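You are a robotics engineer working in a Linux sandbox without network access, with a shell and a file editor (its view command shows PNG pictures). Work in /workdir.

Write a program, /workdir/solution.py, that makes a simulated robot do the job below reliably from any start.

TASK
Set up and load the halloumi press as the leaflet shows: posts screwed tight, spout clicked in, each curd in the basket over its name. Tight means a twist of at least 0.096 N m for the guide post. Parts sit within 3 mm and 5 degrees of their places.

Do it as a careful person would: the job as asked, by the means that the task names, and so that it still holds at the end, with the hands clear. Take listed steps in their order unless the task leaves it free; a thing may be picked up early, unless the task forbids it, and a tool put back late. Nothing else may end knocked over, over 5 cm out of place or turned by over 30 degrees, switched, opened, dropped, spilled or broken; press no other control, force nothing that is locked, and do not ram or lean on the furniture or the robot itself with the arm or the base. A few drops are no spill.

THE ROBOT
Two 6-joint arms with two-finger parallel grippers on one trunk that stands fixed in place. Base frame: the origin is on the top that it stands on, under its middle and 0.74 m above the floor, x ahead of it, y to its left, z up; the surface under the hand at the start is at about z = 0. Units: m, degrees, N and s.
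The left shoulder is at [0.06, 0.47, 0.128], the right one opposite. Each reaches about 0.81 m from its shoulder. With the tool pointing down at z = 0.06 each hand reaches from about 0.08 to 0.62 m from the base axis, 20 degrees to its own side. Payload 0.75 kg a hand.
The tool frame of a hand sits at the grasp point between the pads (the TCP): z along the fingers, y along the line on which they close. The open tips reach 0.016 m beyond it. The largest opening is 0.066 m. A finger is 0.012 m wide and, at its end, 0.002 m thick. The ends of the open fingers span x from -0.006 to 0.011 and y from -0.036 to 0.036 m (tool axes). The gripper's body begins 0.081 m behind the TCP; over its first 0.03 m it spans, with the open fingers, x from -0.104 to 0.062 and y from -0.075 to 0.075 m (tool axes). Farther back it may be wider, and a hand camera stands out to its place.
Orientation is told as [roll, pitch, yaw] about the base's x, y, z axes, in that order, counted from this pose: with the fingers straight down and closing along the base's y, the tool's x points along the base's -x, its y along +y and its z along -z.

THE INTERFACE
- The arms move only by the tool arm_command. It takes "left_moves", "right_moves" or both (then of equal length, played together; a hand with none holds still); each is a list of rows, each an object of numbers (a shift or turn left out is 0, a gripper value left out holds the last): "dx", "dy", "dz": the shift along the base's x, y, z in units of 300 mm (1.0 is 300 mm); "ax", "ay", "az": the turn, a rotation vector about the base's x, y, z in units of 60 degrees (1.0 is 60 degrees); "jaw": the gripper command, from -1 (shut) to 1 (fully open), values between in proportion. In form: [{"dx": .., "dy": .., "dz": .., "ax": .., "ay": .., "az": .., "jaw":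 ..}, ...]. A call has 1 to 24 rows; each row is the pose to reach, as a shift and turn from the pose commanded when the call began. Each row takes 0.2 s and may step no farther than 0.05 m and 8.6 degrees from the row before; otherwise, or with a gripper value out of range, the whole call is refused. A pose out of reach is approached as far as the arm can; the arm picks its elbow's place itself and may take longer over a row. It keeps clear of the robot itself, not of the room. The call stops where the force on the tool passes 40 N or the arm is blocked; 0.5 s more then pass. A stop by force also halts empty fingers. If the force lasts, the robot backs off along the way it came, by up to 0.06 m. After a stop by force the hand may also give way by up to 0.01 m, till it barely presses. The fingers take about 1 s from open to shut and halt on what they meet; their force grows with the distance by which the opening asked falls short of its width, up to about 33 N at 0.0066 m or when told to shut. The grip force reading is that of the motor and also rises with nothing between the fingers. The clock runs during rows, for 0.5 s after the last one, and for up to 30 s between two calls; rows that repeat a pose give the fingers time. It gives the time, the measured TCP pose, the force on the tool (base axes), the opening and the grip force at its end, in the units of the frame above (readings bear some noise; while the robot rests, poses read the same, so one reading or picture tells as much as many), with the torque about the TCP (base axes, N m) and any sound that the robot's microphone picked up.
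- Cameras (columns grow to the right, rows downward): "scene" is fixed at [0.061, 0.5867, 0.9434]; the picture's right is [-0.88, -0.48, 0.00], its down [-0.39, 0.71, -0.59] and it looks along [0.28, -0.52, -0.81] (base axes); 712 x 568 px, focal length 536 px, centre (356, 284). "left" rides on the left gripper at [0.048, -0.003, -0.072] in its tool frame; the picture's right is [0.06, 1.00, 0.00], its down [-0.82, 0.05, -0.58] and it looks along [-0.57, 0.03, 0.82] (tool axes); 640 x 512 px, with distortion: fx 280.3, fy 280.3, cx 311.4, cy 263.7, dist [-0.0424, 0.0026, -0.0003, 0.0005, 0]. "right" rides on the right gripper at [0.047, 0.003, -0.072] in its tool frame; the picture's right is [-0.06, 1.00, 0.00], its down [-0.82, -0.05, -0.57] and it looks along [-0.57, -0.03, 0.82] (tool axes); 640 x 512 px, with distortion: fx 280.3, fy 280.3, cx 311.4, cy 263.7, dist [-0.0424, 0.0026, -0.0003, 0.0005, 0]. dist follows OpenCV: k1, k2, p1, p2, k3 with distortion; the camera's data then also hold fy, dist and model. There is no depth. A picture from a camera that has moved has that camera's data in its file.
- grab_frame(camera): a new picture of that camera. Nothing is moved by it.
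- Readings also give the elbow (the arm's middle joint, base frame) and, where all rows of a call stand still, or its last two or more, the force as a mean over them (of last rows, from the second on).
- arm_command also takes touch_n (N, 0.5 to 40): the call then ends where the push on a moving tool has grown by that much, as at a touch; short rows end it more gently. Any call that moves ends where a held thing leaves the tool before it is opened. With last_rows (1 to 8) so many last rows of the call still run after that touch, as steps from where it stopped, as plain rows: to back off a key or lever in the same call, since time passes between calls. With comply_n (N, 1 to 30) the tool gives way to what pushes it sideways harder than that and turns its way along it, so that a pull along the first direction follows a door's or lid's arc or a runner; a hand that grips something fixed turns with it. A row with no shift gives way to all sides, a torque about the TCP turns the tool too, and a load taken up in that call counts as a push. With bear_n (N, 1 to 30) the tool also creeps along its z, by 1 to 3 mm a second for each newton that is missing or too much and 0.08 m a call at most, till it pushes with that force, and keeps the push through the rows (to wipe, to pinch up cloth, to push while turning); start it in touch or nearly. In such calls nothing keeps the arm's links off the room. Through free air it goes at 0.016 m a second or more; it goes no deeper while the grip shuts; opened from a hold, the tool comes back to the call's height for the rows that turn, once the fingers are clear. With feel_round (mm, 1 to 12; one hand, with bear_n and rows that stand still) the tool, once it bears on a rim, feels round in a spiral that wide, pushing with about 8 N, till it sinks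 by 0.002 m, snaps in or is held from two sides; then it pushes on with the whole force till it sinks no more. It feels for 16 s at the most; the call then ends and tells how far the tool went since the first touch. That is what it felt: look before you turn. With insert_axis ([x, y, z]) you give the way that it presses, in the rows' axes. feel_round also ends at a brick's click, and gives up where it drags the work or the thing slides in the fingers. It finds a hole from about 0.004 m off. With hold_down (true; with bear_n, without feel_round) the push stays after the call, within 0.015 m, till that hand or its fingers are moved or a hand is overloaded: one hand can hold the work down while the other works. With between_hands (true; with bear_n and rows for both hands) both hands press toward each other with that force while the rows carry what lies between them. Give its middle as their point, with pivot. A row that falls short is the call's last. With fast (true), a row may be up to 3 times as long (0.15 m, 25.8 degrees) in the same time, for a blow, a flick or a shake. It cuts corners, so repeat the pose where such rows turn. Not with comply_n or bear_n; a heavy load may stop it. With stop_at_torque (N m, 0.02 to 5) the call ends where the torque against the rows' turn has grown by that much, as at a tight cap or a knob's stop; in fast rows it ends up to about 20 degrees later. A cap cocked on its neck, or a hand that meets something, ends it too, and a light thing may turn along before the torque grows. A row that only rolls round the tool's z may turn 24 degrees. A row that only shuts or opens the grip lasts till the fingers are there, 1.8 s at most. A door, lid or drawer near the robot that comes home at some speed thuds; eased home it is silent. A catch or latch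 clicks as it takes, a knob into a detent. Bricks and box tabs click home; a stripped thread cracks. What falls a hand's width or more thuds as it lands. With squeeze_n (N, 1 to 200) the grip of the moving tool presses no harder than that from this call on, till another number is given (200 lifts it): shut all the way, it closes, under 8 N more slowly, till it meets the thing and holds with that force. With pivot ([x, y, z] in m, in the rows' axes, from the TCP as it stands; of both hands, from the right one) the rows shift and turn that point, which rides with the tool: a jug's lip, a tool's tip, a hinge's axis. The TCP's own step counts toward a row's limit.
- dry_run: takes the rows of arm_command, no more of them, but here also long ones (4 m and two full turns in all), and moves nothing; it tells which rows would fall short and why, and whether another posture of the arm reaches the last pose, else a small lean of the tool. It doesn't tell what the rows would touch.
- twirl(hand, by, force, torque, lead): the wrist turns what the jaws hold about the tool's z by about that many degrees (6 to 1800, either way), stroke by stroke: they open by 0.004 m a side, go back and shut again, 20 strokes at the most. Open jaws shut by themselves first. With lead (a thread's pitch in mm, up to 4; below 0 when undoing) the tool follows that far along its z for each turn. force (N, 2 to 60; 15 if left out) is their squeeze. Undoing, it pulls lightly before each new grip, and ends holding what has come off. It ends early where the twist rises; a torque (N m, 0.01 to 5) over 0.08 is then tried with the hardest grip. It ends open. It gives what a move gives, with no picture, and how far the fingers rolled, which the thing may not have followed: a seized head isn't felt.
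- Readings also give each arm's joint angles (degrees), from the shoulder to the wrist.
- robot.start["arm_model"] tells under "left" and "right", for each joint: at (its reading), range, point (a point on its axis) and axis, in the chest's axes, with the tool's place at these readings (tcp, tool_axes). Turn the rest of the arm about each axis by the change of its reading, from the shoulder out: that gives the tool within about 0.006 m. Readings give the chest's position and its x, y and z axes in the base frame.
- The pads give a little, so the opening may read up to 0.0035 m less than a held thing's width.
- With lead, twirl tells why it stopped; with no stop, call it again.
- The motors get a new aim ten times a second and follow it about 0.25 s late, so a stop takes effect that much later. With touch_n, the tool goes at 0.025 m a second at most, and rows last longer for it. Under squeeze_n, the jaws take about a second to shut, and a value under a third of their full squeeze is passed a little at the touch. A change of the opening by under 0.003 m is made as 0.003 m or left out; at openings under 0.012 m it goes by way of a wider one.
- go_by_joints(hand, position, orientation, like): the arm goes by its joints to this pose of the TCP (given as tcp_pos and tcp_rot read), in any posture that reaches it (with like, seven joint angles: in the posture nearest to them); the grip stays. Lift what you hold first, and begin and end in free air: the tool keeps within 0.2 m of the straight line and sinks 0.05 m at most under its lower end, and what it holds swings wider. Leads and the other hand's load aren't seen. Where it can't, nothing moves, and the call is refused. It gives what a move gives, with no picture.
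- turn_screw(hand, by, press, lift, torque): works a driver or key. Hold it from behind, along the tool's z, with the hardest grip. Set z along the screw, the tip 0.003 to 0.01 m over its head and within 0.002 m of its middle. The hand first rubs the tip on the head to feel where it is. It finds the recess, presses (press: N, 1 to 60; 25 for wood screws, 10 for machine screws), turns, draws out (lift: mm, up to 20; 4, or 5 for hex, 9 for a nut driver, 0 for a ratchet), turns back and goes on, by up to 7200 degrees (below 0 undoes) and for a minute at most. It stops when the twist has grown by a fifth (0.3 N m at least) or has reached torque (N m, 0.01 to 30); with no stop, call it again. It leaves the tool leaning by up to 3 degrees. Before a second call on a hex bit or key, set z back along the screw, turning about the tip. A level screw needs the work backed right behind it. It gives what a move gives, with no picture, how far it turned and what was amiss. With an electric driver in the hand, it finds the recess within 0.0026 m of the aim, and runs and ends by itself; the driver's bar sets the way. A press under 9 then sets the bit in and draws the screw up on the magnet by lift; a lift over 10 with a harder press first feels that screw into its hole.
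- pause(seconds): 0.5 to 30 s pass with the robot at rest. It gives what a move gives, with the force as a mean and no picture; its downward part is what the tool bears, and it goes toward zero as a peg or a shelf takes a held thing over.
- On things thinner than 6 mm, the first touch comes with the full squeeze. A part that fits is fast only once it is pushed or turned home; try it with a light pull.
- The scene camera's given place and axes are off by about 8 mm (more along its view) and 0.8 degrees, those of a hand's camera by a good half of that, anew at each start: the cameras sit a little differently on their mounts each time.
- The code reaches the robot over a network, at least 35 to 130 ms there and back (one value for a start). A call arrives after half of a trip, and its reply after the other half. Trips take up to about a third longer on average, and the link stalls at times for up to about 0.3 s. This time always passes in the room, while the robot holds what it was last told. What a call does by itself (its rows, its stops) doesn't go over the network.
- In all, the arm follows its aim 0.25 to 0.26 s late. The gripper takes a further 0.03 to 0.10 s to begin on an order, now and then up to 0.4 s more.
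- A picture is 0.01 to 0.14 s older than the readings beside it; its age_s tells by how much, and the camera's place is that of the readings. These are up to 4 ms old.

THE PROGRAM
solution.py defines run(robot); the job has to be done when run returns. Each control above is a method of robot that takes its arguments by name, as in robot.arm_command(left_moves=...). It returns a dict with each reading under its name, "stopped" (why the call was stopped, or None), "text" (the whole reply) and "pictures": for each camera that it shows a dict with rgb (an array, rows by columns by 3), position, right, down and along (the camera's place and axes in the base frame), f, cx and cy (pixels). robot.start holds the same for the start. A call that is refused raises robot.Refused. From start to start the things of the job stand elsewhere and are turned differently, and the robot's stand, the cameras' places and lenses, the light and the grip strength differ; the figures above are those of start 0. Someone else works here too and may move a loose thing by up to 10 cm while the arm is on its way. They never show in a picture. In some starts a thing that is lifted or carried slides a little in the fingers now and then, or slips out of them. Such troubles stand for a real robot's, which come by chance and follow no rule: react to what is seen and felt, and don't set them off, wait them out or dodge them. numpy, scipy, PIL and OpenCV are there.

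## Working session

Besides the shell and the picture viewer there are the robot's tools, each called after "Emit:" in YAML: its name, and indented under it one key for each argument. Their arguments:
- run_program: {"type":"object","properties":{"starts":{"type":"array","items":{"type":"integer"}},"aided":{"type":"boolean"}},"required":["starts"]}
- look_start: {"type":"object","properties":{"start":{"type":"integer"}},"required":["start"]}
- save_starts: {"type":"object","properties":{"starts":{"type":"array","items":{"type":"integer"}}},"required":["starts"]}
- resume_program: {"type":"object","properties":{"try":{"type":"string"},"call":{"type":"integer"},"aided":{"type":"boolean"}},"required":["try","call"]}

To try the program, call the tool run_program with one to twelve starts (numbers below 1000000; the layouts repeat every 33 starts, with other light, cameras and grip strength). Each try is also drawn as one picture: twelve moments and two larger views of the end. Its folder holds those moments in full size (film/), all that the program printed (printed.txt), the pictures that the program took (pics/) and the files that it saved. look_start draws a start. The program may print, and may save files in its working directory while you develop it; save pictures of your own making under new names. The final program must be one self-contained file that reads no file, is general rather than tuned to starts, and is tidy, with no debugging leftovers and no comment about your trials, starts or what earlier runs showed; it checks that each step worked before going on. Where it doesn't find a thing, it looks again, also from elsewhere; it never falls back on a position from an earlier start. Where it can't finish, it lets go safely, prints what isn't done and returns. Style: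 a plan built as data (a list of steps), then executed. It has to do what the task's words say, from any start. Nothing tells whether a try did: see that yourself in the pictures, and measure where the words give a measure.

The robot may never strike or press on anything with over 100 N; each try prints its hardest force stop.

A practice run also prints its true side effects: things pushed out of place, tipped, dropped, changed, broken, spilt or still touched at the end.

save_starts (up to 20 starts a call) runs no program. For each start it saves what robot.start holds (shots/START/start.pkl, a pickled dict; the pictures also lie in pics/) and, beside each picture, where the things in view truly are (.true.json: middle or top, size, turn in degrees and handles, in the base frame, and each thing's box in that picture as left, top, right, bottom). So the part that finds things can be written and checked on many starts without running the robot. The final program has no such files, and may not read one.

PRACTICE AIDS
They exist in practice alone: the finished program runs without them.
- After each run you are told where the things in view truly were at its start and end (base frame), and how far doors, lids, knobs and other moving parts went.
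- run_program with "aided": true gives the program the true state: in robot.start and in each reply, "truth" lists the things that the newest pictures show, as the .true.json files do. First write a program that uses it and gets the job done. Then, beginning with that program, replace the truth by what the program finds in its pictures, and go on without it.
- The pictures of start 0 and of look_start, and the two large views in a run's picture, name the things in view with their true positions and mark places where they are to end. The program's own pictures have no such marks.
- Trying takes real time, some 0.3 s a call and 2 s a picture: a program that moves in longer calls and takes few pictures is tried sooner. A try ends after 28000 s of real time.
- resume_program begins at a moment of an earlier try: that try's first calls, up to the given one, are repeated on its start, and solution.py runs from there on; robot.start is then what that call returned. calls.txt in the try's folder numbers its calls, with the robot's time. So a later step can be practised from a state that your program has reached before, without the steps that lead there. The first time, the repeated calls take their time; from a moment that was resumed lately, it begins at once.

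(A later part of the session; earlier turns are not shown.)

```bash
cd /workdir && cat src/g_planning.py
```

```text
# ------------------------------------------------------------------- planning

@dataclass
class Hold:
    """A point of a thing that the pads close on, so far from the fingertips, with the tool headed one of these ways.
    The fingers come to it open by the gap beyond its width. A hold that sways about the thing's x is for moving it aside."""
    point: tuple
    width: float
    depth: float
    yaws: tuple = (0,)
    cost: float = 0.0
    gap: float = 22.0
    sway: float = 0.0


@dataclass
class Handling:
    """Squeeze and weight are in newtons. The gates are the heights over its place, in millimetres, at which
    the thing has to be well aimed, and it may come to rest by the slack above its place. It comes down at a slant
    along its own x, and looks alike in so many turns. Where its place doesn't guide it, the hand has to centre it."""
    holds: list
    squeeze: float
    weight: float
    gates: tuple
    slack: float = 2.5
    slant: float = 0.0
    symmetry: int = 24
    guided: bool = True


ANY_YAW = tuple(range(0, 360, 15))
HANDLING = {
    "post": Handling([Hold((0, 0, 45), 18, 7), Hold((0, 0, 75), 18, 7, cost=0.5),
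                      *[Hold((0, 0, z), 18, 5, cost=3, gap=12) for z in (32, 65, 100)]], 200, 1.0, (14,), 6.5, symmetry=48),
    "cup": Handling([Hold((0, 0, 41), 50, 12)], 10, 0.6, (10,)),
    "spout": Handling([Hold((12, 0, 13), 23.6, 5, (0, 180)),
                       *[Hold((12, 0, 13), 23.6, 5, (0, 180), 3, 11, sway) for sway in (0, -10, 10, -20, 20)]],
                      200, 0.2, (24.5, 9.5), 4.3, 0.11, 1),
    "basket": Handling([Hold((0, 0, 32), 56, 12)], 12, 0.2, (9,), guided=False),
    "curd": Handling([Hold((0, 0, 42), 48, 7)], 4, 0.7, (38,), guided=False),
    "follower": Handling([Hold((0, 0, 23), 17.5, 9)], 20, 0.15, (5,), guided=False),
    "beam": Handling([*[Hold((0, y, 12), 36, 7, (90, 270), abs(y) / 30) for y in (-40, -20, 0, 20, 40)],
                      *[Hold((0, y, 38), 12, 14, ANY_YAW, 3) for y in (-PEG_Y, PEG_Y)]], 200, 1.2, (53,), symmetry=2),
    "weight": Handling([Hold((0, 0, 22), 50, 12)], 200, 4.0, (44,)),
}
FINGERTIP = np.array([2.5, 0, 16.5]) * MM
LIFT, HOVER, STANDOFF, CRUISING_HEIGHT = 25 * MM, 10 * MM, 58 * MM, 62 * MM
EASY_LOW = np.array([-100, -70, 62, -70, 40, -135]) * DEG
EASY_HIGH = np.array([100, 55, 150, 70, 105, 135]) * DEG
MARGINS = (2, 5, 10, 18, 30)
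FINGER_CROWDING = np.array([np.inf, 5, 1, 0.3, 0.1, 0])
BODY_CROWDING = np.array([np.inf, np.inf, 4, 1.2, 0.3, 0])
FOREARM = np.array([(0, 0, -45), (35, 0, -25), (-35, 0, -25), (0, 35, -25), (0, -35, -25)]) * MM
NO_CARGO = np.zeros((0, 3))
PARKED = (-15, 0.25, 0.3, 0, 0, 0)
WAYS_OUT = np.array([(0, 0, 40), (30, 0, 15), (-30, 0, 15), (0, 30, 15), (0, -30, 15)]) * MM
RISES = np.outer([90, 150, 230], UP) * MM
COST_OF_A_LEG = 4
STROKE_STEP, STROKE_OPENING, STROKE_PINCH = 5, 38 * MM, np.array([0, 0, 7]) * MM


def stance(arm, inward, radius, height, tilt, sway, roll):
    """Joint angles of a pose that is given round the arm's own base, alike for both arms."""
    side = SIDE[arm.hand]
    outward = about_z(-side * inward * DEG)
    axes = outward @ about_x(side * sway * DEG) @ tool_axes(0, tilt * DEG) @ about_z(side * roll * DEG)
    return backward(arm.shoulder, pose(arm.shoulder * [1, 1, 0] + outward @ [radius, 0, height], axes))


def strain(q):
    """0 for an easy posture, more toward the joints' limits, and endless beyond them."""
    share = np.maximum((EASY_LOW - q) / (EASY_LOW - JOINT_LOW), (q - EASY_HIGH) / (JOINT_HIGH - EASY_HIGH)).clip(0)
    return np.where(share < 1, 3 * share ** 2, np.inf).sum(-1)


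def standoff(T):
    return shifted(T, STANDOFF * unit(UP - T[..., :3, 2]))


def hand_points(opening):
    """The skin of the fingers and that of the rest of the gripper, in the tool's axes."""
    fingers = np.vstack([shape.skin + [0, side * opening / 2, 0] for side, shape in FINGERS.items()])
    blade = fingers[:, 2] > -40 * MM
    return fingers[blade], np.vstack([fingers[~blade][::3], GRIPPER_BODY.skin])


class Relief:
    """Height maps of all that stands on the table, each widened by one of the margins."""
    CORNER, SIZE = np.array([-0.15, -1.0]), np.array([1050, 2000])

    def __init__(self, things):
        skin = np.vstack([FIXTURES.skin, *[apply(thing.pose, thing.shape.skin) for thing in things]])
        heights = np.zeros(self.SIZE, np.int16)
        np.maximum.at(heights.reshape(-1), self.cells(skin), np.rint(skin[:, 2] / MM).astype(np.int16))
        heights[int((TABLE_TOP[1, 0] - self.CORNER[0]) / MM):] = 2000
        self.layers = []
        for margin, step in zip(MARGINS, np.diff([0, *MARGINS])):
            heights = cv2.dilate(heights, cv2.getStructuringElement(cv2.MORPH_ELLIPSE, (2 * step + 1,) * 2))
            self.layers.append(heights.reshape(-1) + margin // 2)

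    def cells(self, points):
        x, y = [((points[..., i] - self.CORNER[i]) / MM).astype(int).clip(0, self.SIZE[i] - 1) for i in (0, 1)]
        return x * self.SIZE[1] + y

    def room(self, points):
        """How many of the margins each set of points keeps."""
        cells, heights = self.cells(points), points[..., 2] / MM
        row, column = np.nonzero(heights < self.layers[-1][cells])
        kept = sum(heights[row, column] >= layer[cells[row, column]] for layer in self.layers)
        room = np.full(len(points), len(MARGINS))
        np.minimum.at(room, row, kept)
        return room

    def crowding(self, arm, q, opening, cargo=NO_CARGO):
        """The cost of how near each posture brings the arm and its cargo to anything."""
        T, joints, _ = forward(arm.shoulder, q)
        fingers, body = hand_points(opening)
        forearm = np.linspace(joints[:, 2], joints[:, 4], 12, axis=1)[:, :, None] + FOREARM
        body = np.concatenate([apply(T, body), forearm.reshape(len(q), -1, 3)], 1)
        return FINGER_CROWDING[self.room(apply(T, np.vstack([fingers, cargo])))] + BODY_CROWDING[self.room(body)]

    def add_crowding(self, costs, arm, q, opening):
        """Adds to the costs that are finite the crowding of their postures, and their nearness to shunned ones."""
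        for shunned in arm.shunned:
            costs += 8 * (1 - np.abs(q - shunned).max(1) / (15 * DEG)).clip(0)
        finite = np.flatnonzero(np.isfinite(costs))
        for batch in np.split(finite, range(100, len(finite), 100)) if len(finite) else ():
            costs[batch] += self.crowding(arm, q[batch], opening)


@dataclass
class Grasp:
    """The tool's pose in the thing's frame, and the point of the tool at which the pads touch."""
    tool: np.ndarray
    pinch: np.ndarray
    width: float
    opening: float
    cost: float
    square: bool


@functools.cache
def grasps_of(kind):
    """For each of the kind's holds, the grasps in which only the pads touch it."""
    skin, groups = cKDTree(SHAPES[kind].skin), []
    for hold in HANDLING[kind].holds:
        pinch, grasps = FINGERTIP - hold.depth * MM * UP, []
        for yaw, tilt in itertools.product(hold.yaws, range(-132, 133, 6) if kind == "post" else range(-32, 57, 8)):
            tool = pose(np.array(hold.point) * MM, about_x(hold.sway * DEG) @ tool_axes(yaw * DEG, tilt * DEG)) @ pose(-pinch)
            grasp = Grasp(tool, pinch, hold.width * MM, min((hold.width + hold.gap) * MM, WIDEST), hold.cost, not hold.sway)
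            gaps = [skin.query(apply(tool, points), distance_upper_bound=0.01)[0].min()
                    for points in hand_points(grasp.opening)]
            if gaps[0] > 2 * MM and gaps[1] > 7 * MM:
                grasps.append(grasp)
        groups.append(grasps)
    return [grasps for grasps in groups if grasps]


def grasp_costs(arm, kind, groups, T, relief, rise):
    """For each of these grasps of a thing at T: its cost, and the turn about the thing's own axis that it is best made with."""
    count, costs = HANDLING[kind].symmetry, []
    spins = pose(rotation=about_z(np.arange(count) * 2 * np.pi / count))
    for grasps in groups:
        tools = (T @ spins @ np.array([grasp.tool for grasp in grasps])[:, None]).reshape(-1, 4, 4)
        q = backward(arm.shoulder, np.stack([tools, shifted(tools, rise * UP), standoff(tools)]))
        cost = strain(q).max(0) + (lean(-tools) / (40 * DEG)) ** 2 + (tools[:, 2, 1] / 0.25) ** 2 + grasps[0].cost / 2
        cost[(np.ptp(q, axis=0).max(1) > 60 * DEG) | (cost > 15)] = np.inf
        relief.add_crowding(cost, arm, q[0], grasps[0].opening)
        costs.append(cost.reshape(len(grasps), count))
    costs = np.vstack(costs)
    return costs.min(1), spins[costs.argmin(1)]


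@dataclass
class Leg:
    """One carry: the arm takes the thing with this grasp and sets it down at the target."""
    arm: Arm
    grasp: Grasp
    target: np.ndarray
    final: bool
    cost: float


def free_spots(kind, relief, most=36):
    """Poses at which a thing may be set down on the way, with the most room round it."""
    rests = [pose(rotation=about_z(yaw)) @ LOOKS[kind].rest for yaw in yaws_of(45 if len(LOOKS[kind].yaws) > 1 else 360)]
    rests = [shifted(rest, -apply(rest, SHAPES[kind].centre) * [1, 1, 0]) for rest in rests] + [pose()] * (kind == "post")
    grid = np.stack(np.meshgrid(np.arange(0.06, 0.7, 0.015), np.arange(-0.5, 0.5, 0.015), [0.0]), -1).reshape(-1, 3)
    awkward = np.abs(grid[:, 1]) + 0.5 * np.abs(grid[:, 0] - 0.2)
    spots = []
    for rest in rests:
        outline = apply(rest, SHAPES[kind].skin[::1 + len(SHAPES[kind].skin) // 200]) * [1, 1, 0]
        cost = BODY_CROWDING[relief.room(grid[:, None] + outline + 15 * MM * UP)] + 4 * awkward
        cost[relief.room(grid[:, None] + outline + 4 * MM * UP) < 2] = np.inf
        for _ in range(max(most // len(rests), 8)):
            if np.isfinite(cost.min()):
                spots.append(shifted(rest, grid[cost.argmin()]))
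                cost[norm(grid - grid[cost.argmin()]) < 0.06] = np.inf
    return spots


def first_leg(arms, thing, goal, relief, spots=()):
    """The first carry of the cheapest way to the goal, straight or over some of the spots."""
    kind, poses = thing.kind, [goal, thing.pose, *spots]
    grasps = [(arm, grasp) for arm in arms for group in grasps_of(kind) for grasp in group]
    rises = [HANDLING[kind].gates[0] * MM + HOVER] + [LIFT] * (len(poses) - 1)
    costs, spins = zip(*[map(np.concatenate, zip(*[grasp_costs(arm, kind, grasps_of(kind), T, relief, rise) for arm in arms]))
                         for T, rise in zip(poses, rises)])
    costs[0][[not grasp.square for _, grasp in grasps]] = np.inf
    legs = np.array([cost + np.array(costs) for cost in costs])
    total, towards = sparse.csgraph.dijkstra(legs.min(2) + COST_OF_A_LEG, indices=0, return_predecessors=True)
    if not np.isfinite(total[1]):
        return Leg(None, None, None, False, np.inf)
    stop = towards[1]
    best = legs[1, stop].argmin()
    arm, grasp = grasps[best]
    return Leg(arm, replace(grasp, tool=spins[1][best] @ grasp.tool),
               poses[stop] @ spins[stop][best] @ inverse(spins[1][best]), stop == 0, total[1])


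def ways_down(leg, kind, spots, relief):
    """Carries that take a thing, held as on this leg, to one of the spots; the cheapest first."""
    legs = []
    for spot in spots:
        (cost,), (spin,) = grasp_costs(leg.arm, kind, [[leg.grasp]], spot, relief, LIFT)
        legs += [replace(leg, target=spot @ spin, final=False, cost=cost)] * bool(np.isfinite(cost))
    return sorted(legs, key=lambda way: way.cost)


def best_stroke(arms, axis, relief):
    """The arm, the tool's poses round the upright post and their pinch, for the best clockwise stroke."""
    options, steps = [], len(yaws_of(STROKE_STEP))
    spins = pose(rotation=about_z(-yaws_of(STROKE_STEP)))
    for arm, height, tilt in itertools.product(arms, (60, 85, 105), range(-60, 61, 10)):
        stroke = spins @ pose(height * MM * UP, tool_axes(0, tilt * DEG)) @ pose(-STROKE_PINCH)
        q = backward(arm.shoulder, axis @ stroke)
        cost = strain(q) + (tilt / 50) ** 2 + abs(height - 85) / 100
        cost += 0.2 * strain(backward(arm.shoulder, standoff(axis @ stroke)))
        cost[np.abs(q - np.roll(q, 1, 0)).max(1) > 3 * STROKE_STEP * DEG] = np.inf
        relief.add_crowding(cost, arm, q, STROKE_OPENING)
        for sweep in (40, 60, 80, 100, 120, 160, 200, 240):
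            windows = (np.arange(steps)[:, None] + np.arange(sweep // STROKE_STEP + 1)) % steps
            worst = cost[windows].max(1)
            options.append((worst.min() + 400 / sweep, arm, stroke[windows[worst.argmin()]]))
    cost, arm, stroke = min(options, key=lambda option: option[0])
    if not np.isfinite(cost):
        raise Trouble("no hand can turn the post")
    return arm, stroke


def route(arm, goal, relief):
    """Stretches of joint angles that lead from the arm's posture to the goal, clear of everything."""
    ends, parked, cargo = np.array([arm.q, goal]), stance(arm, *PARKED), arm.cargo_skin
    tools = arm.tool_at(ends)
    raised = np.array([*[shifted(tools, shift) for shift in (*WAYS_OUT, *RISES)], standoff(tools)])
    stops = [*backward(arm.shoulder, raised, np.minimum(ends[:, 2], 45 * DEG)), [np.r_[q[0], parked[1:5], q[5]] for q in ends]]
    stops = np.vstack([ends, np.vstack(stops).clip(JOINT_LOW, JOINT_HIGH)])
    lengths = np.abs((stops[:, None] - stops) * [1, 1, 1, 0.5, 0.5, 0.3]).max(2)
    costs, paths = lengths + 0.15, {}
    ways_out = [{0, 2 + 2 * i} for i in range(len(WAYS_OUT))]
    while True:
        total, towards = sparse.csgraph.dijkstra(costs, indices=1, return_predecessors=True)
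        if not np.isfinite(total[0]):
            raise Trouble(f"the {arm.hand} arm has no clear way")
        chain = [0]
        while chain[-1] != 1:
            chain.append(towards[chain[-1]])
        links = list(zip(chain, chain[1:]))
        if all(link in paths for link in links):
            return [paths[link] for link in links]
        for a, b in set(links) - set(paths):
            paths[a, b] = np.linspace(stops[a], stops[b], 4 + int(lengths[a, b] / (1.2 * DEG)))
            paths[b, a] = paths[a, b][::-1]
            tools = arm.tool_at(paths[a, b])
            low = apply(tools[1:], np.vstack([FINGERTIP, cargo]))[..., 2].min(1) < CRUISING_HEIGHT
            crowding = relief.crowding(arm, paths[a, b][1:-1], arm.opening, cargo)
            crowding = crowding.clip(0, 30 if {a, b} in ways_out else np.inf)
            costs[a, b] = costs[b, a] = costs[a, b] + 20 * norm(np.diff(tools[:, :2, 3], axis=0)) @ low + crowding.sum()


def viewpoints(arms, points, relief, count, distance, facing=UP):
    """Arms and postures from which the points are seen, from that side and in several directions."""
    rng, middle, options = np.random.default_rng(0), points.mean(0), []
    for arm in arms if count else ():
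        yaw, tilt, roll, down, aside, reach = rng.uniform([-180, 0, -180, 2, -25, 0.8], [180, 70, 180, 20, 25, 1.4], (4000, 6)).T
        axes = tool_axes(yaw * DEG, tilt * DEG) @ about_z(roll * DEG)
        sight = axes @ about_y(-down * DEG) @ about_x(aside * DEG) @ UP
        eyes = middle - sight * distance * reach[:, None]
        q = backward(arm.shoulder, pose(eyes - axes @ arm.mount[:3, 3], axes))
        cost = strain(q) + 2 * reach + 0.5 / (-sight @ facing).clip(1e-3) ** 2 + (aside / 30) ** 2
        best = cost.argsort()[:300]
        q, sight, eyes, cost = q[best], sight[best], eyes[best], cost[best]
        rays = points + (eyes[:, None] - points) * np.linspace(0.08, 1, 40)[:, None, None, None]
        cost += 10 * (rays[..., 2] / MM < relief.layers[0][relief.cells(rays)]).any(0).mean(1)
        relief.add_crowding(cost, arm, q, WIDEST)
        options += zip(cost, [arm] * len(q), q, sight)
    chosen = []
    for _ in range(count):
        def cost_of(option):
            return option[0] + sum(4 * max(0, 1 - norm(option[3] - other[3]) / 0.6) for other in chosen)
        chosen.append(min(options, key=cost_of))
    return sorted([(arm, q) for cost, arm, q, _ in chosen if np.isfinite(cost)], key=lambda option: option[0].hand)
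```

```bash
cd /workdir && cat src/c_sight.py src/e_calibration.py
```

```text
# ------------------------------------------------------- pictures and fitting

OPPONENT = np.array([[0.3, 0.5, 0.2], [1.2, -1.2, 0.0], [0.5, 0.5, -1.0]], np.float32)
TINT = np.array([[0.3, 0.5, 0.2], [1, -1, 0], [0, 1, -1]], np.float32)
NEAR_PLANE = 0.01


@dataclass(eq=False)
class Thing:
    kind: str
    pose: np.ndarray
    flavour: str = ""
    placed: bool = False
    lost: bool = False

    @property
    def shape(self):
        return SHAPES[self.kind]

    @property
    def centre(self):
        return apply(self.pose, self.shape.centre)

    @property
    def marks(self):
        """A few points spread over it."""
        return apply(self.pose, self.shape.skin[::40])

    @property
    def turns(self):
        """Whether a turn about the upright changes its look."""
        return self.kind in ("beam", "spout") or lean(self.pose) % np.pi > 45 * DEG


class Assembly:
    """The edges and triangles of things that move as one, in the frame of the first."""

    def __init__(self, things):
        parts = [(thing.shape, inverse(things[0].pose) @ thing.pose) for thing in things]
        self.points = np.concatenate([apply(T, shape.points) for shape, T in parts])
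        self.triangles = np.concatenate([apply(T, shape.triangles) for shape, T in parts])
        self.tangents = np.concatenate([shape.tangents @ T[:3, :3].T for shape, T in parts])
        self.normals = np.concatenate([shape.normals @ T[:3, :3].T for shape, T in parts])
        self.crease = np.concatenate([shape.crease for shape, _ in parts])
        self.rough = np.concatenate([shape.rough for shape, _ in parts])
        self.centre = things[0].shape.centre
        self.radius = norm(self.points - self.centre).max()


class View:
    """One picture of a hand's camera. Its place follows the arm's present calibration."""

    def __init__(self, arm, picture, told_pose):
        self.arm, self.told_pose, self.opening, self.rgb = arm, told_pose, arm.opening, picture["rgb"]
        self.focal = np.array([picture["f"], picture.get("fy", picture["f"])])
        self.centre = np.array([picture["cx"], picture["cy"]])
        self.dist = np.array(picture.get("dist", np.zeros(5)), float)
        self.size = np.array(self.rgb.shape[1::-1])
        self.colour = cv2.GaussianBlur(self.rgb.astype(np.float32), (0, 0), 0.6) @ OPPONENT.T
        self.locate()

    def locate(self):
        self.reading = backward(self.arm.told_shoulder, self.told_pose @ inverse(self.arm.told_mount))
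        self.stand_at(self.arm.tool_at(self.reading + self.arm.offsets))

    def stand_at(self, tool):
        self.tool, self.pose = tool, tool @ self.arm.mount
        self.eye = self.pose[:3, 3]

    def project(self, points):
        local = (points - self.eye) @ self.pose[:3, :3]
        flat = local[..., :2] / np.maximum(local[..., 2:], 1e-3)
        x, y = np.moveaxis(flat.clip(-2.2, 2.2), -1, 0)
        r = x * x + y * y
        k1, k2, p1, p2, k3 = self.dist
        gain = 1 + r * (k1 + r * (k2 + r * k3))
        return np.stack([x * gain + 2 * p1 * x * y + p2 * (r + 2 * x * x),
                         y * gain + 2 * p2 * x * y + p1 * (r + 2 * y * y)], -1) * self.focal + self.centre

    def undistort(self, pixels):
        K = np.array([[self.focal[0], 0, self.centre[0]], [0, self.focal[1], self.centre[1]], [0, 0, 1]])
        return cv2.undistortPoints(np.asarray(pixels, float).reshape(-1, 1, 2), K, self.dist)[:, 0]

    def inside(self, pixels, border=4):
        return ((pixels > border) & (pixels < self.size - 1 - border)).all(-1)

    def sample(self, pixels, image=None):
        image = self.colour if image is None else image
        return cv2.remap(image, pixels.astype(np.float32), None, cv2.INTER_LINEAR, borderMode=cv2.BORDER_REPLICATE)

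    def finger_poses(self):
        return {side: self.tool @ pose((0, side * self.opening / 2, 0)) for side in FINGERS}

    def clear_mask(self):
        """1 where the fingers don't cover the picture."""
        mask = np.ones(self.rgb.shape[:2], np.uint8)
        for side, T in self.finger_poses().items():
            for loft in FINGERS[side].lofts:
                cv2.fillConvexPoly(mask, cv2.convexHull(self.project(apply(T, loft)).astype(np.int32)), 0)
        return cv2.erode(mask, np.ones((7, 7), np.uint8))

    def shows(self, points):
        """The pixels of a grid of points, and whether each lies in the picture, clear of the fingers."""
        pixels = self.project(points)
        ahead = (points - self.eye) @ self.pose[:3, 2] > NEAR_PLANE
        return pixels, ahead & self.inside(pixels) & (self.sample(pixels, self.clear_mask()) > 0)

    def tint(self, pixels):
        """Lightness, redness and yellowness, against those of the table top."""
        return np.log(self.sample(pixels, self.rgb).astype(np.float32) + 10) @ TINT.T - self.arm.table_tint

    def hidden(self, points, bodies):
        """Which points lie behind one of the bodies, given as (shape, pose)."""
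        rays = points - self.eye
        reach = norm(rays)
        rays = rays / reach[:, None]
        hidden = np.zeros(len(points), bool)
        for shape, T in bodies:
            middle = apply(T, shape.centre) - self.eye
            along = (rays @ middle).clip(0, reach)
            near = np.flatnonzero(norm(middle - rays * along[:, None]) < shape.radius)
            if len(near):
                corners = apply(T, shape.triangles) - self.eye
                sides = np.cross(corners, np.roll(corners, -1, 1))
                volume = (sides[:, 0] * corners[:, 2]).sum(1)
                sides, volume = sides[volume < 0], volume[volume < 0]
                share = (rays[near] @ sides.reshape(-1, 3).T).reshape(len(near), -1, 3)
                hit = (share <= 0).all(2) & (share.sum(2) * (reach[near, None] - MM) < volume)
                hidden[near] |= hit.any(1)
        return hidden

    def outline(self, shape, T, others=(), most=400):
        """Indices of the shape's edge samples that this picture should show."""
        facing = np.einsum("nkd,nd->nk", shape.normals, apply(inverse(T), self.eye) - shape.points) > 0
        index = np.flatnonzero((facing[:, 0] != facing[:, 1]) | (shape.crease & facing.any(1)))
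        points = apply(T, shape.points[index])
        index = index[self.inside(self.project(points)) & ((points - self.eye) @ self.pose[:3, 2] > NEAR_PLANE)]
        index = index[::1 + len(index) // (2 * most)]
        bodies = [(shape, T), *[(FINGERS[s], F) for s, F in self.finger_poses().items()],
                  *[(other.shape, other.pose) for other in others]]
        return index[~self.hidden(apply(T, shape.points[index]), bodies)]

    def across(self, points, tangents):
        """Pixels of edge samples, the edges' normals there, and pixels moved along these per metre."""
        pixels = self.project(points)
        slopes = np.stack([self.project(points + 1e-4 * axis) - pixels for axis in np.eye(3)], -1) / 1e-4
        normals = unit(np.einsum("nkd,nd->nk", slopes, tangents))[:, ::-1] * [1, -1]
        return pixels, normals, np.einsum("nk,nkd->nd", normals, slopes)

    def edge_strength(self, pixels, normals, reach):
        """Edge contrast, in 0..1, at half-pixel steps from -reach to reach across each edge."""
        steps = np.arange(-2 * reach - 2, 2 * reach + 3) / 2
        line = pixels[:, None] + normals[:, None] * steps[:, None]
        along = normals[:, None, ::-1] * [1.2, -1.2]
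        profile = (self.sample(line - along) + self.sample(line) + self.sample(line + along)) / 3
        slope = norm(profile[:, 3:-1] - profile[:, 1:-3]) / (profile[:, 2:-2, 0] + 30)
        return slope / (slope + 0.06)

    def find_edges(self, pixels, normals, reach):
        """The offset of the nearest clear edge across each sample, and its contrast."""
        strength = self.edge_strength(pixels, normals, reach)
        left, mid, right = strength[:, :-2], strength[:, 1:-1], strength[:, 2:]
        offsets = np.arange(1 - 2 * reach, 2 * reach) / 2
        merit = ((mid >= left) & (mid > right)) * mid ** 2 * np.exp(-(offsets / reach) ** 2)
        pick = np.arange(len(pixels)), merit.argmax(1)
        fine = (left - right)[pick] / np.minimum(4 * (left - 2 * mid + right)[pick], -1e-6)
        return offsets[pick[1]] + fine.clip(-0.25, 0.25), mid[pick] * (merit[pick] > 0)


def lattice(play, radius, most=6000):
    """Evenly spaced twists from minus to plus each column of play, and the step between them at that radius."""
    sizes, step = norm(play[:3].T) + radius * norm(play[3:].T), 0.8 * MM
    while np.prod(2 * np.rint(sizes / step) + 1) > most:
        step *= 1.1
    steps = [np.arange(-n, n + 1) / max(n, 1) for n in np.rint(sizes / step)]
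    return np.stack(np.meshgrid(*steps), -1).reshape(-1, 6) @ play.T, step


def search(shape, T, views, play, others):
    """The nudge of T, within the play, that lays the most edges on edges in the pictures."""
    twists, step = lattice(play, 0.6 * shape.radius)
    scores = np.zeros(len(twists))
    for view in views:
        index = view.outline(shape, T, others, 120)
        if len(index) < 10:
            continue
        points = apply(T, shape.points[index])
        pixels, normals, slopes = view.across(points, shape.tangents[index] @ T[:3, :3].T)
        moves = twists @ np.c_[slopes, np.cross(points - T[:3, 3], slopes)].T
        reach = int(min(np.abs(moves).max(), 60)) + 2
        width = 1 + 2 * int(np.median(norm(slopes) * (step / 2 + shape.rough[index])))
        strength = cv2.blur(cv2.dilate(view.edge_strength(pixels, normals, reach), np.ones((1, width))), (width + 2, 1))
        steps = np.rint(2 * (moves + reach)).astype(int).clip(0, 4 * reach)
        scores += strength[np.arange(len(index)), steps].sum(1)
    return nudged(T, twists[scores.argmax()])


def refine(shape, T, views, prior, doubt, others):
    """Least-squares fit of the pose to the pictures' edges, starting from T.

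    The columns of doubt are the twists by which the prior pose may be off.
    Gives the pose and the share of the expected edges that were found there.
    """
    stiffness = np.linalg.inv(doubt @ doubt.T + 1e-12 * np.eye(6))
    for round_, reach in enumerate((4, 3, 2, 2)):
        if round_ % 2 == 0:
            outlines = [view.outline(shape, T, others) for view in views]
        if sum(map(len, outlines)) < 15:
            return T, 0.0
        samples = []
        for view, index in zip(views, outlines):
            if len(index):
                points = apply(T, shape.points[index])
                pixels, normals, slopes = view.across(points, shape.tangents[index] @ T[:3, :3].T)
                stray = shape.rough[index] * norm(slopes)
                samples.append((np.c_[slopes, np.cross(points - T[:3, 3], slopes)], stray,
                                *view.find_edges(pixels, normals, reach + round(np.median(stray)))))
        rows, stray, offsets, contrast = map(np.concatenate, zip(*samples))
        step, error = np.zeros(6), twist_between(T, prior)
        for _ in range(4):
            miss = offsets - rows @ step
            weight = contrast ** 2 / (1 + 4 * stray ** 2) / (1 + (miss / (0.3 * reach + 2 * stray)) ** 2) ** 2
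            step = np.linalg.solve((rows.T * weight) @ rows + stiffness,
                                   (rows.T * weight) @ offsets + stiffness @ error)
        T = nudged(T, step)
        found = float(np.mean((np.abs(miss) < np.hypot(1, 1.5 * stray)) * np.clip(contrast / 0.4, 0, 1) ** 2))
    return T, found


def best_fit(shape, T, views, doubt, plays, others):
    """The fit within the doubt round T, or one within a wider play where that comes out clearly better."""
    best = refine(shape, T, views, T, doubt, others)
    for play in plays:
        wider = refine(shape, search(shape, T, views, play, others), views, T, np.c_[doubt, play / 3], others)
        if wider[1] > best[1] + 0.04:
            best = wider
    return best


def spread_of(x=0.0, y=0.0, z=0.0, roll=0.0, pitch=0.0, yaw=0.0, axes=np.eye(3), pivot=np.zeros(3)):
    """Twists, as columns, of so many millimetres along the axes and degrees about them, round the pivot."""
    twists = np.block([[axes, np.cross(pivot, axes.T).T], [np.zeros((3, 3)), axes]])
    return twists * np.r_[np.array([x, y, z]) * MM, np.array([roll, pitch, yaw]) * DEG]


# ---------------------------------------------------------------- calibration
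# Joint offsets and camera mounts, by bundle adjustment of features that several pictures share.

ARM_DOUBT = np.r_[[2 * DEG] * 6, [8 * MM] * 3, [0.5 * DEG] * 3]
PICTURE_DOUBT = np.repeat([0.2 * MM, 0.03 * DEG], 3)
TABLE_DOUBT = 3 * MM


def features_of(view):
    sift = cv2.SIFT_create(1500, contrastThreshold=0.015, enable_precise_upscale=True)
    marks, looks = sift.detectAndCompute(cv2.cvtColor(view.rgb, cv2.COLOR_RGB2GRAY), view.clear_mask())
    if len(marks) < 2:
        return np.zeros((2, 2)), np.zeros((2, 128), np.float32)
    return view.undistort([mark.pt for mark in marks]), np.sqrt(looks / looks.sum(1, keepdims=True))


def matches_between(first, second):
    distance = np.sqrt(2 - 2 * (first[1] @ second[1].T).clip(0, 1))
    nearest, ranked = distance.argmin(1), np.partition(distance, 1, axis=1)
    mutual = distance.argmin(0)[nearest] == np.arange(len(nearest))
    kept = np.flatnonzero(mutual & (ranked[:, 0] < 0.8 * ranked[:, 1]))
    if len(kept) >= 15:
        agree = cv2.findEssentialMat(first[0][kept], second[0][nearest[kept]], np.eye(3), cv2.USAC_MAGSAC, 0.999, 0.003)[1]
        if agree is not None and agree.sum() >= 15:
            return np.c_[kept, nearest[kept]][agree[:, 0] > 0]
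    return np.zeros((0, 2), int)


def feature_tracks(views):
    """For each sighting of a shared feature: the picture, the feature, and its ray in the camera's axes."""
    features = [features_of(view) for view in views]
    first = np.cumsum([0] + [len(rays) for rays, _ in features])
    stances = np.array([np.r_[view.eye + 0.2 * view.pose[:3, 2], 0.1 * view.pose[:3, 2]] for view in views])
    pairs = {tuple(sorted((i, j))) for i, stance in enumerate(stances) for j in norm(stances - stance).argsort()[1:15]}
    links = np.vstack([matches_between(features[i], features[j]) + first[[i, j]] for i, j in sorted(pairs)])
    graph = sparse.coo_matrix((np.ones(len(links)), links.T), shape=(first[-1],) * 2)
    track = sparse.csgraph.connected_components(graph, directed=False)[1]
    picture = np.repeat(np.arange(len(views)), np.diff(first))
    sightings = np.bincount(track)
    pictures = np.bincount(np.unique(np.c_[track, picture], axis=0)[:, 0])
    kept = ((sightings >= 2) & (sightings == pictures))[track]
    rays = np.vstack([rays for rays, _ in features])
    return picture[kept], np.unique(track[kept], return_inverse=True)[1], rays[kept]


def sums_by(index, values):
    sums = np.zeros((index.max() + 1, *values.shape[1:]))
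    np.add.at(sums, index, values)
    return sums


def triangulate(cameras, track, rays):
    ways = unit(np.einsum("nij,nj->ni", cameras[:, :3, :3], np.c_[rays, np.ones(len(rays))]))
    across = np.eye(3) - ways[:, :, None] * ways[:, None]
    return np.linalg.solve(sums_by(track, across) + 1e-9 * np.eye(3), sums_by(track, across @ cameras[:, :3, 3:]))[..., 0]


def calibrate(arms, views):
    """Sets each arm's offsets and mount, with the table at z = 0. Gives the median error in pixels."""
    for arm in arms:
        seen = [twist_between(arm.told_mount, mount) for mount in arm.mounts_seen]
        arm.told_mount = nudged(arm.told_mount, np.median(seen, 0))
    for view in views:
        view.locate()
    picture, track, rays = feature_tracks(views)
    doubt = np.r_[np.tile(ARM_DOUBT, len(arms)), np.tile(PICTURE_DOUBT, len(views)), TABLE_DOUBT]
    errors, size = np.zeros(len(doubt)), 6 * len(views)
    for k, arm in enumerate(arms):
        errors[12 * k:12 * k + 12] = np.r_[arm.offsets, twist_between(arm.told_mount, arm.mount)]
    for round_, scale in enumerate([30, 20, 10, 10, 5, 5, 3, 2, 1, 1, 0.6, 0.5, 0.5, 0.5, 0.5, 0.5]):
        cameras, chain = [], np.c_[np.zeros((size, 12 * len(arms))), np.eye(size), np.arange(size) % 6 == 2]
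        for i, view in enumerate(views):
            at = 12 * arms.index(view.arm)
            tool, points, axes = forward(view.arm.told_shoulder + errors[-1] * UP, view.reading + errors[at:at + 6])
            camera = tool @ nudged(view.arm.told_mount, errors[at + 6:at + 12])
            cameras.append(nudged(camera, errors[12 * len(arms) + 6 * i:][:6]))
            chain[6 * i:6 * i + 6, at:at + 12] = np.c_[np.c_[np.cross(axes, camera[:3, 3] - points), axes].T,
                                                       np.kron(np.eye(2), tool[:3, :3])]
        cameras = np.array(cameras)[picture]
        if round_ in (0, 2, 4, 6):
            marks = triangulate(cameras, track, rays)
        reach = marks[track] - cameras[:, :3, 3]
        local = np.einsum("nji,nj->ni", cameras[:, :3, :3], reach)
        depth = local[:, 2:].clip(0.02)
        miss = (local[:, :2] / depth - rays) * views[0].focal
        weight = ((0.04 < depth) & (depth < 1.5)) / np.hypot(1, norm(miss)[:, None] / scale) / max(0.6 * scale, 0.3)
        by_mark = np.concatenate([np.broadcast_to(np.eye(2), (len(rays), 2, 2)), -(local[:, :2] / depth)[..., None]], 2)
        by_mark = by_mark @ cameras[:, :3, :3].transpose(0, 2, 1) * (weight * views[0].focal / depth)[..., None]
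        slopes = np.concatenate([-by_mark, np.cross(by_mark, reach[:, None]), by_mark], 2)
        columns = np.c_[6 * picture[:, None] + np.arange(6), size + 3 * track[:, None] + np.arange(3)]
        jacobian = sparse.csr_matrix((slopes.ravel(), np.repeat(columns, 2, 0).ravel(), np.arange(2 * len(rays) + 1) * 9))
        hessian, gradient = (jacobian.T @ jacobian).tocsr(), jacobian.T @ (miss * weight).ravel()
        blocks = sums_by(track, by_mark.transpose(0, 2, 1) @ by_mark) + 100 * np.eye(3)
        if round_ >= 10:
            height = marks[:, 2]
            sure = (np.linalg.inv(blocks)[:, 2, 2] < (2 * MM) ** 2) & (np.abs(height) < (8 if round_ < 13 else 3) * MM)
            pull = sure / (MM ** 2 + height ** 2)
            blocks[:, 2, 2] += pull
            gradient[size + 2::3] += pull * height
        loose = sparse.bsr_matrix((np.linalg.inv(blocks), np.arange(len(marks)), np.arange(len(marks) + 1))).tocsr()
        coupling = hessian[:size, size:]
        reduced = (hessian[:size, :size] - coupling @ loose @ coupling.T).toarray()
        step = -np.linalg.solve(chain.T @ reduced @ chain + np.diag(doubt ** -2),
                                chain.T @ (gradient[:size] - coupling @ (loose @ gradient[size:])) + errors / doubt ** 2)
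        errors += step
        marks -= (loose @ (gradient[size:] + coupling.T @ (chain @ step))).reshape(-1, 3)
    for k, arm in enumerate(arms):
        arm.offsets, arm.mount = errors[12 * k:12 * k + 6], nudged(arm.told_mount, errors[12 * k + 6:12 * k + 12])
        arm.shoulder = arm.told_shoulder + errors[-1] * UP
    for view in views:
        view.locate()
    return float(np.median(norm(miss)))
```

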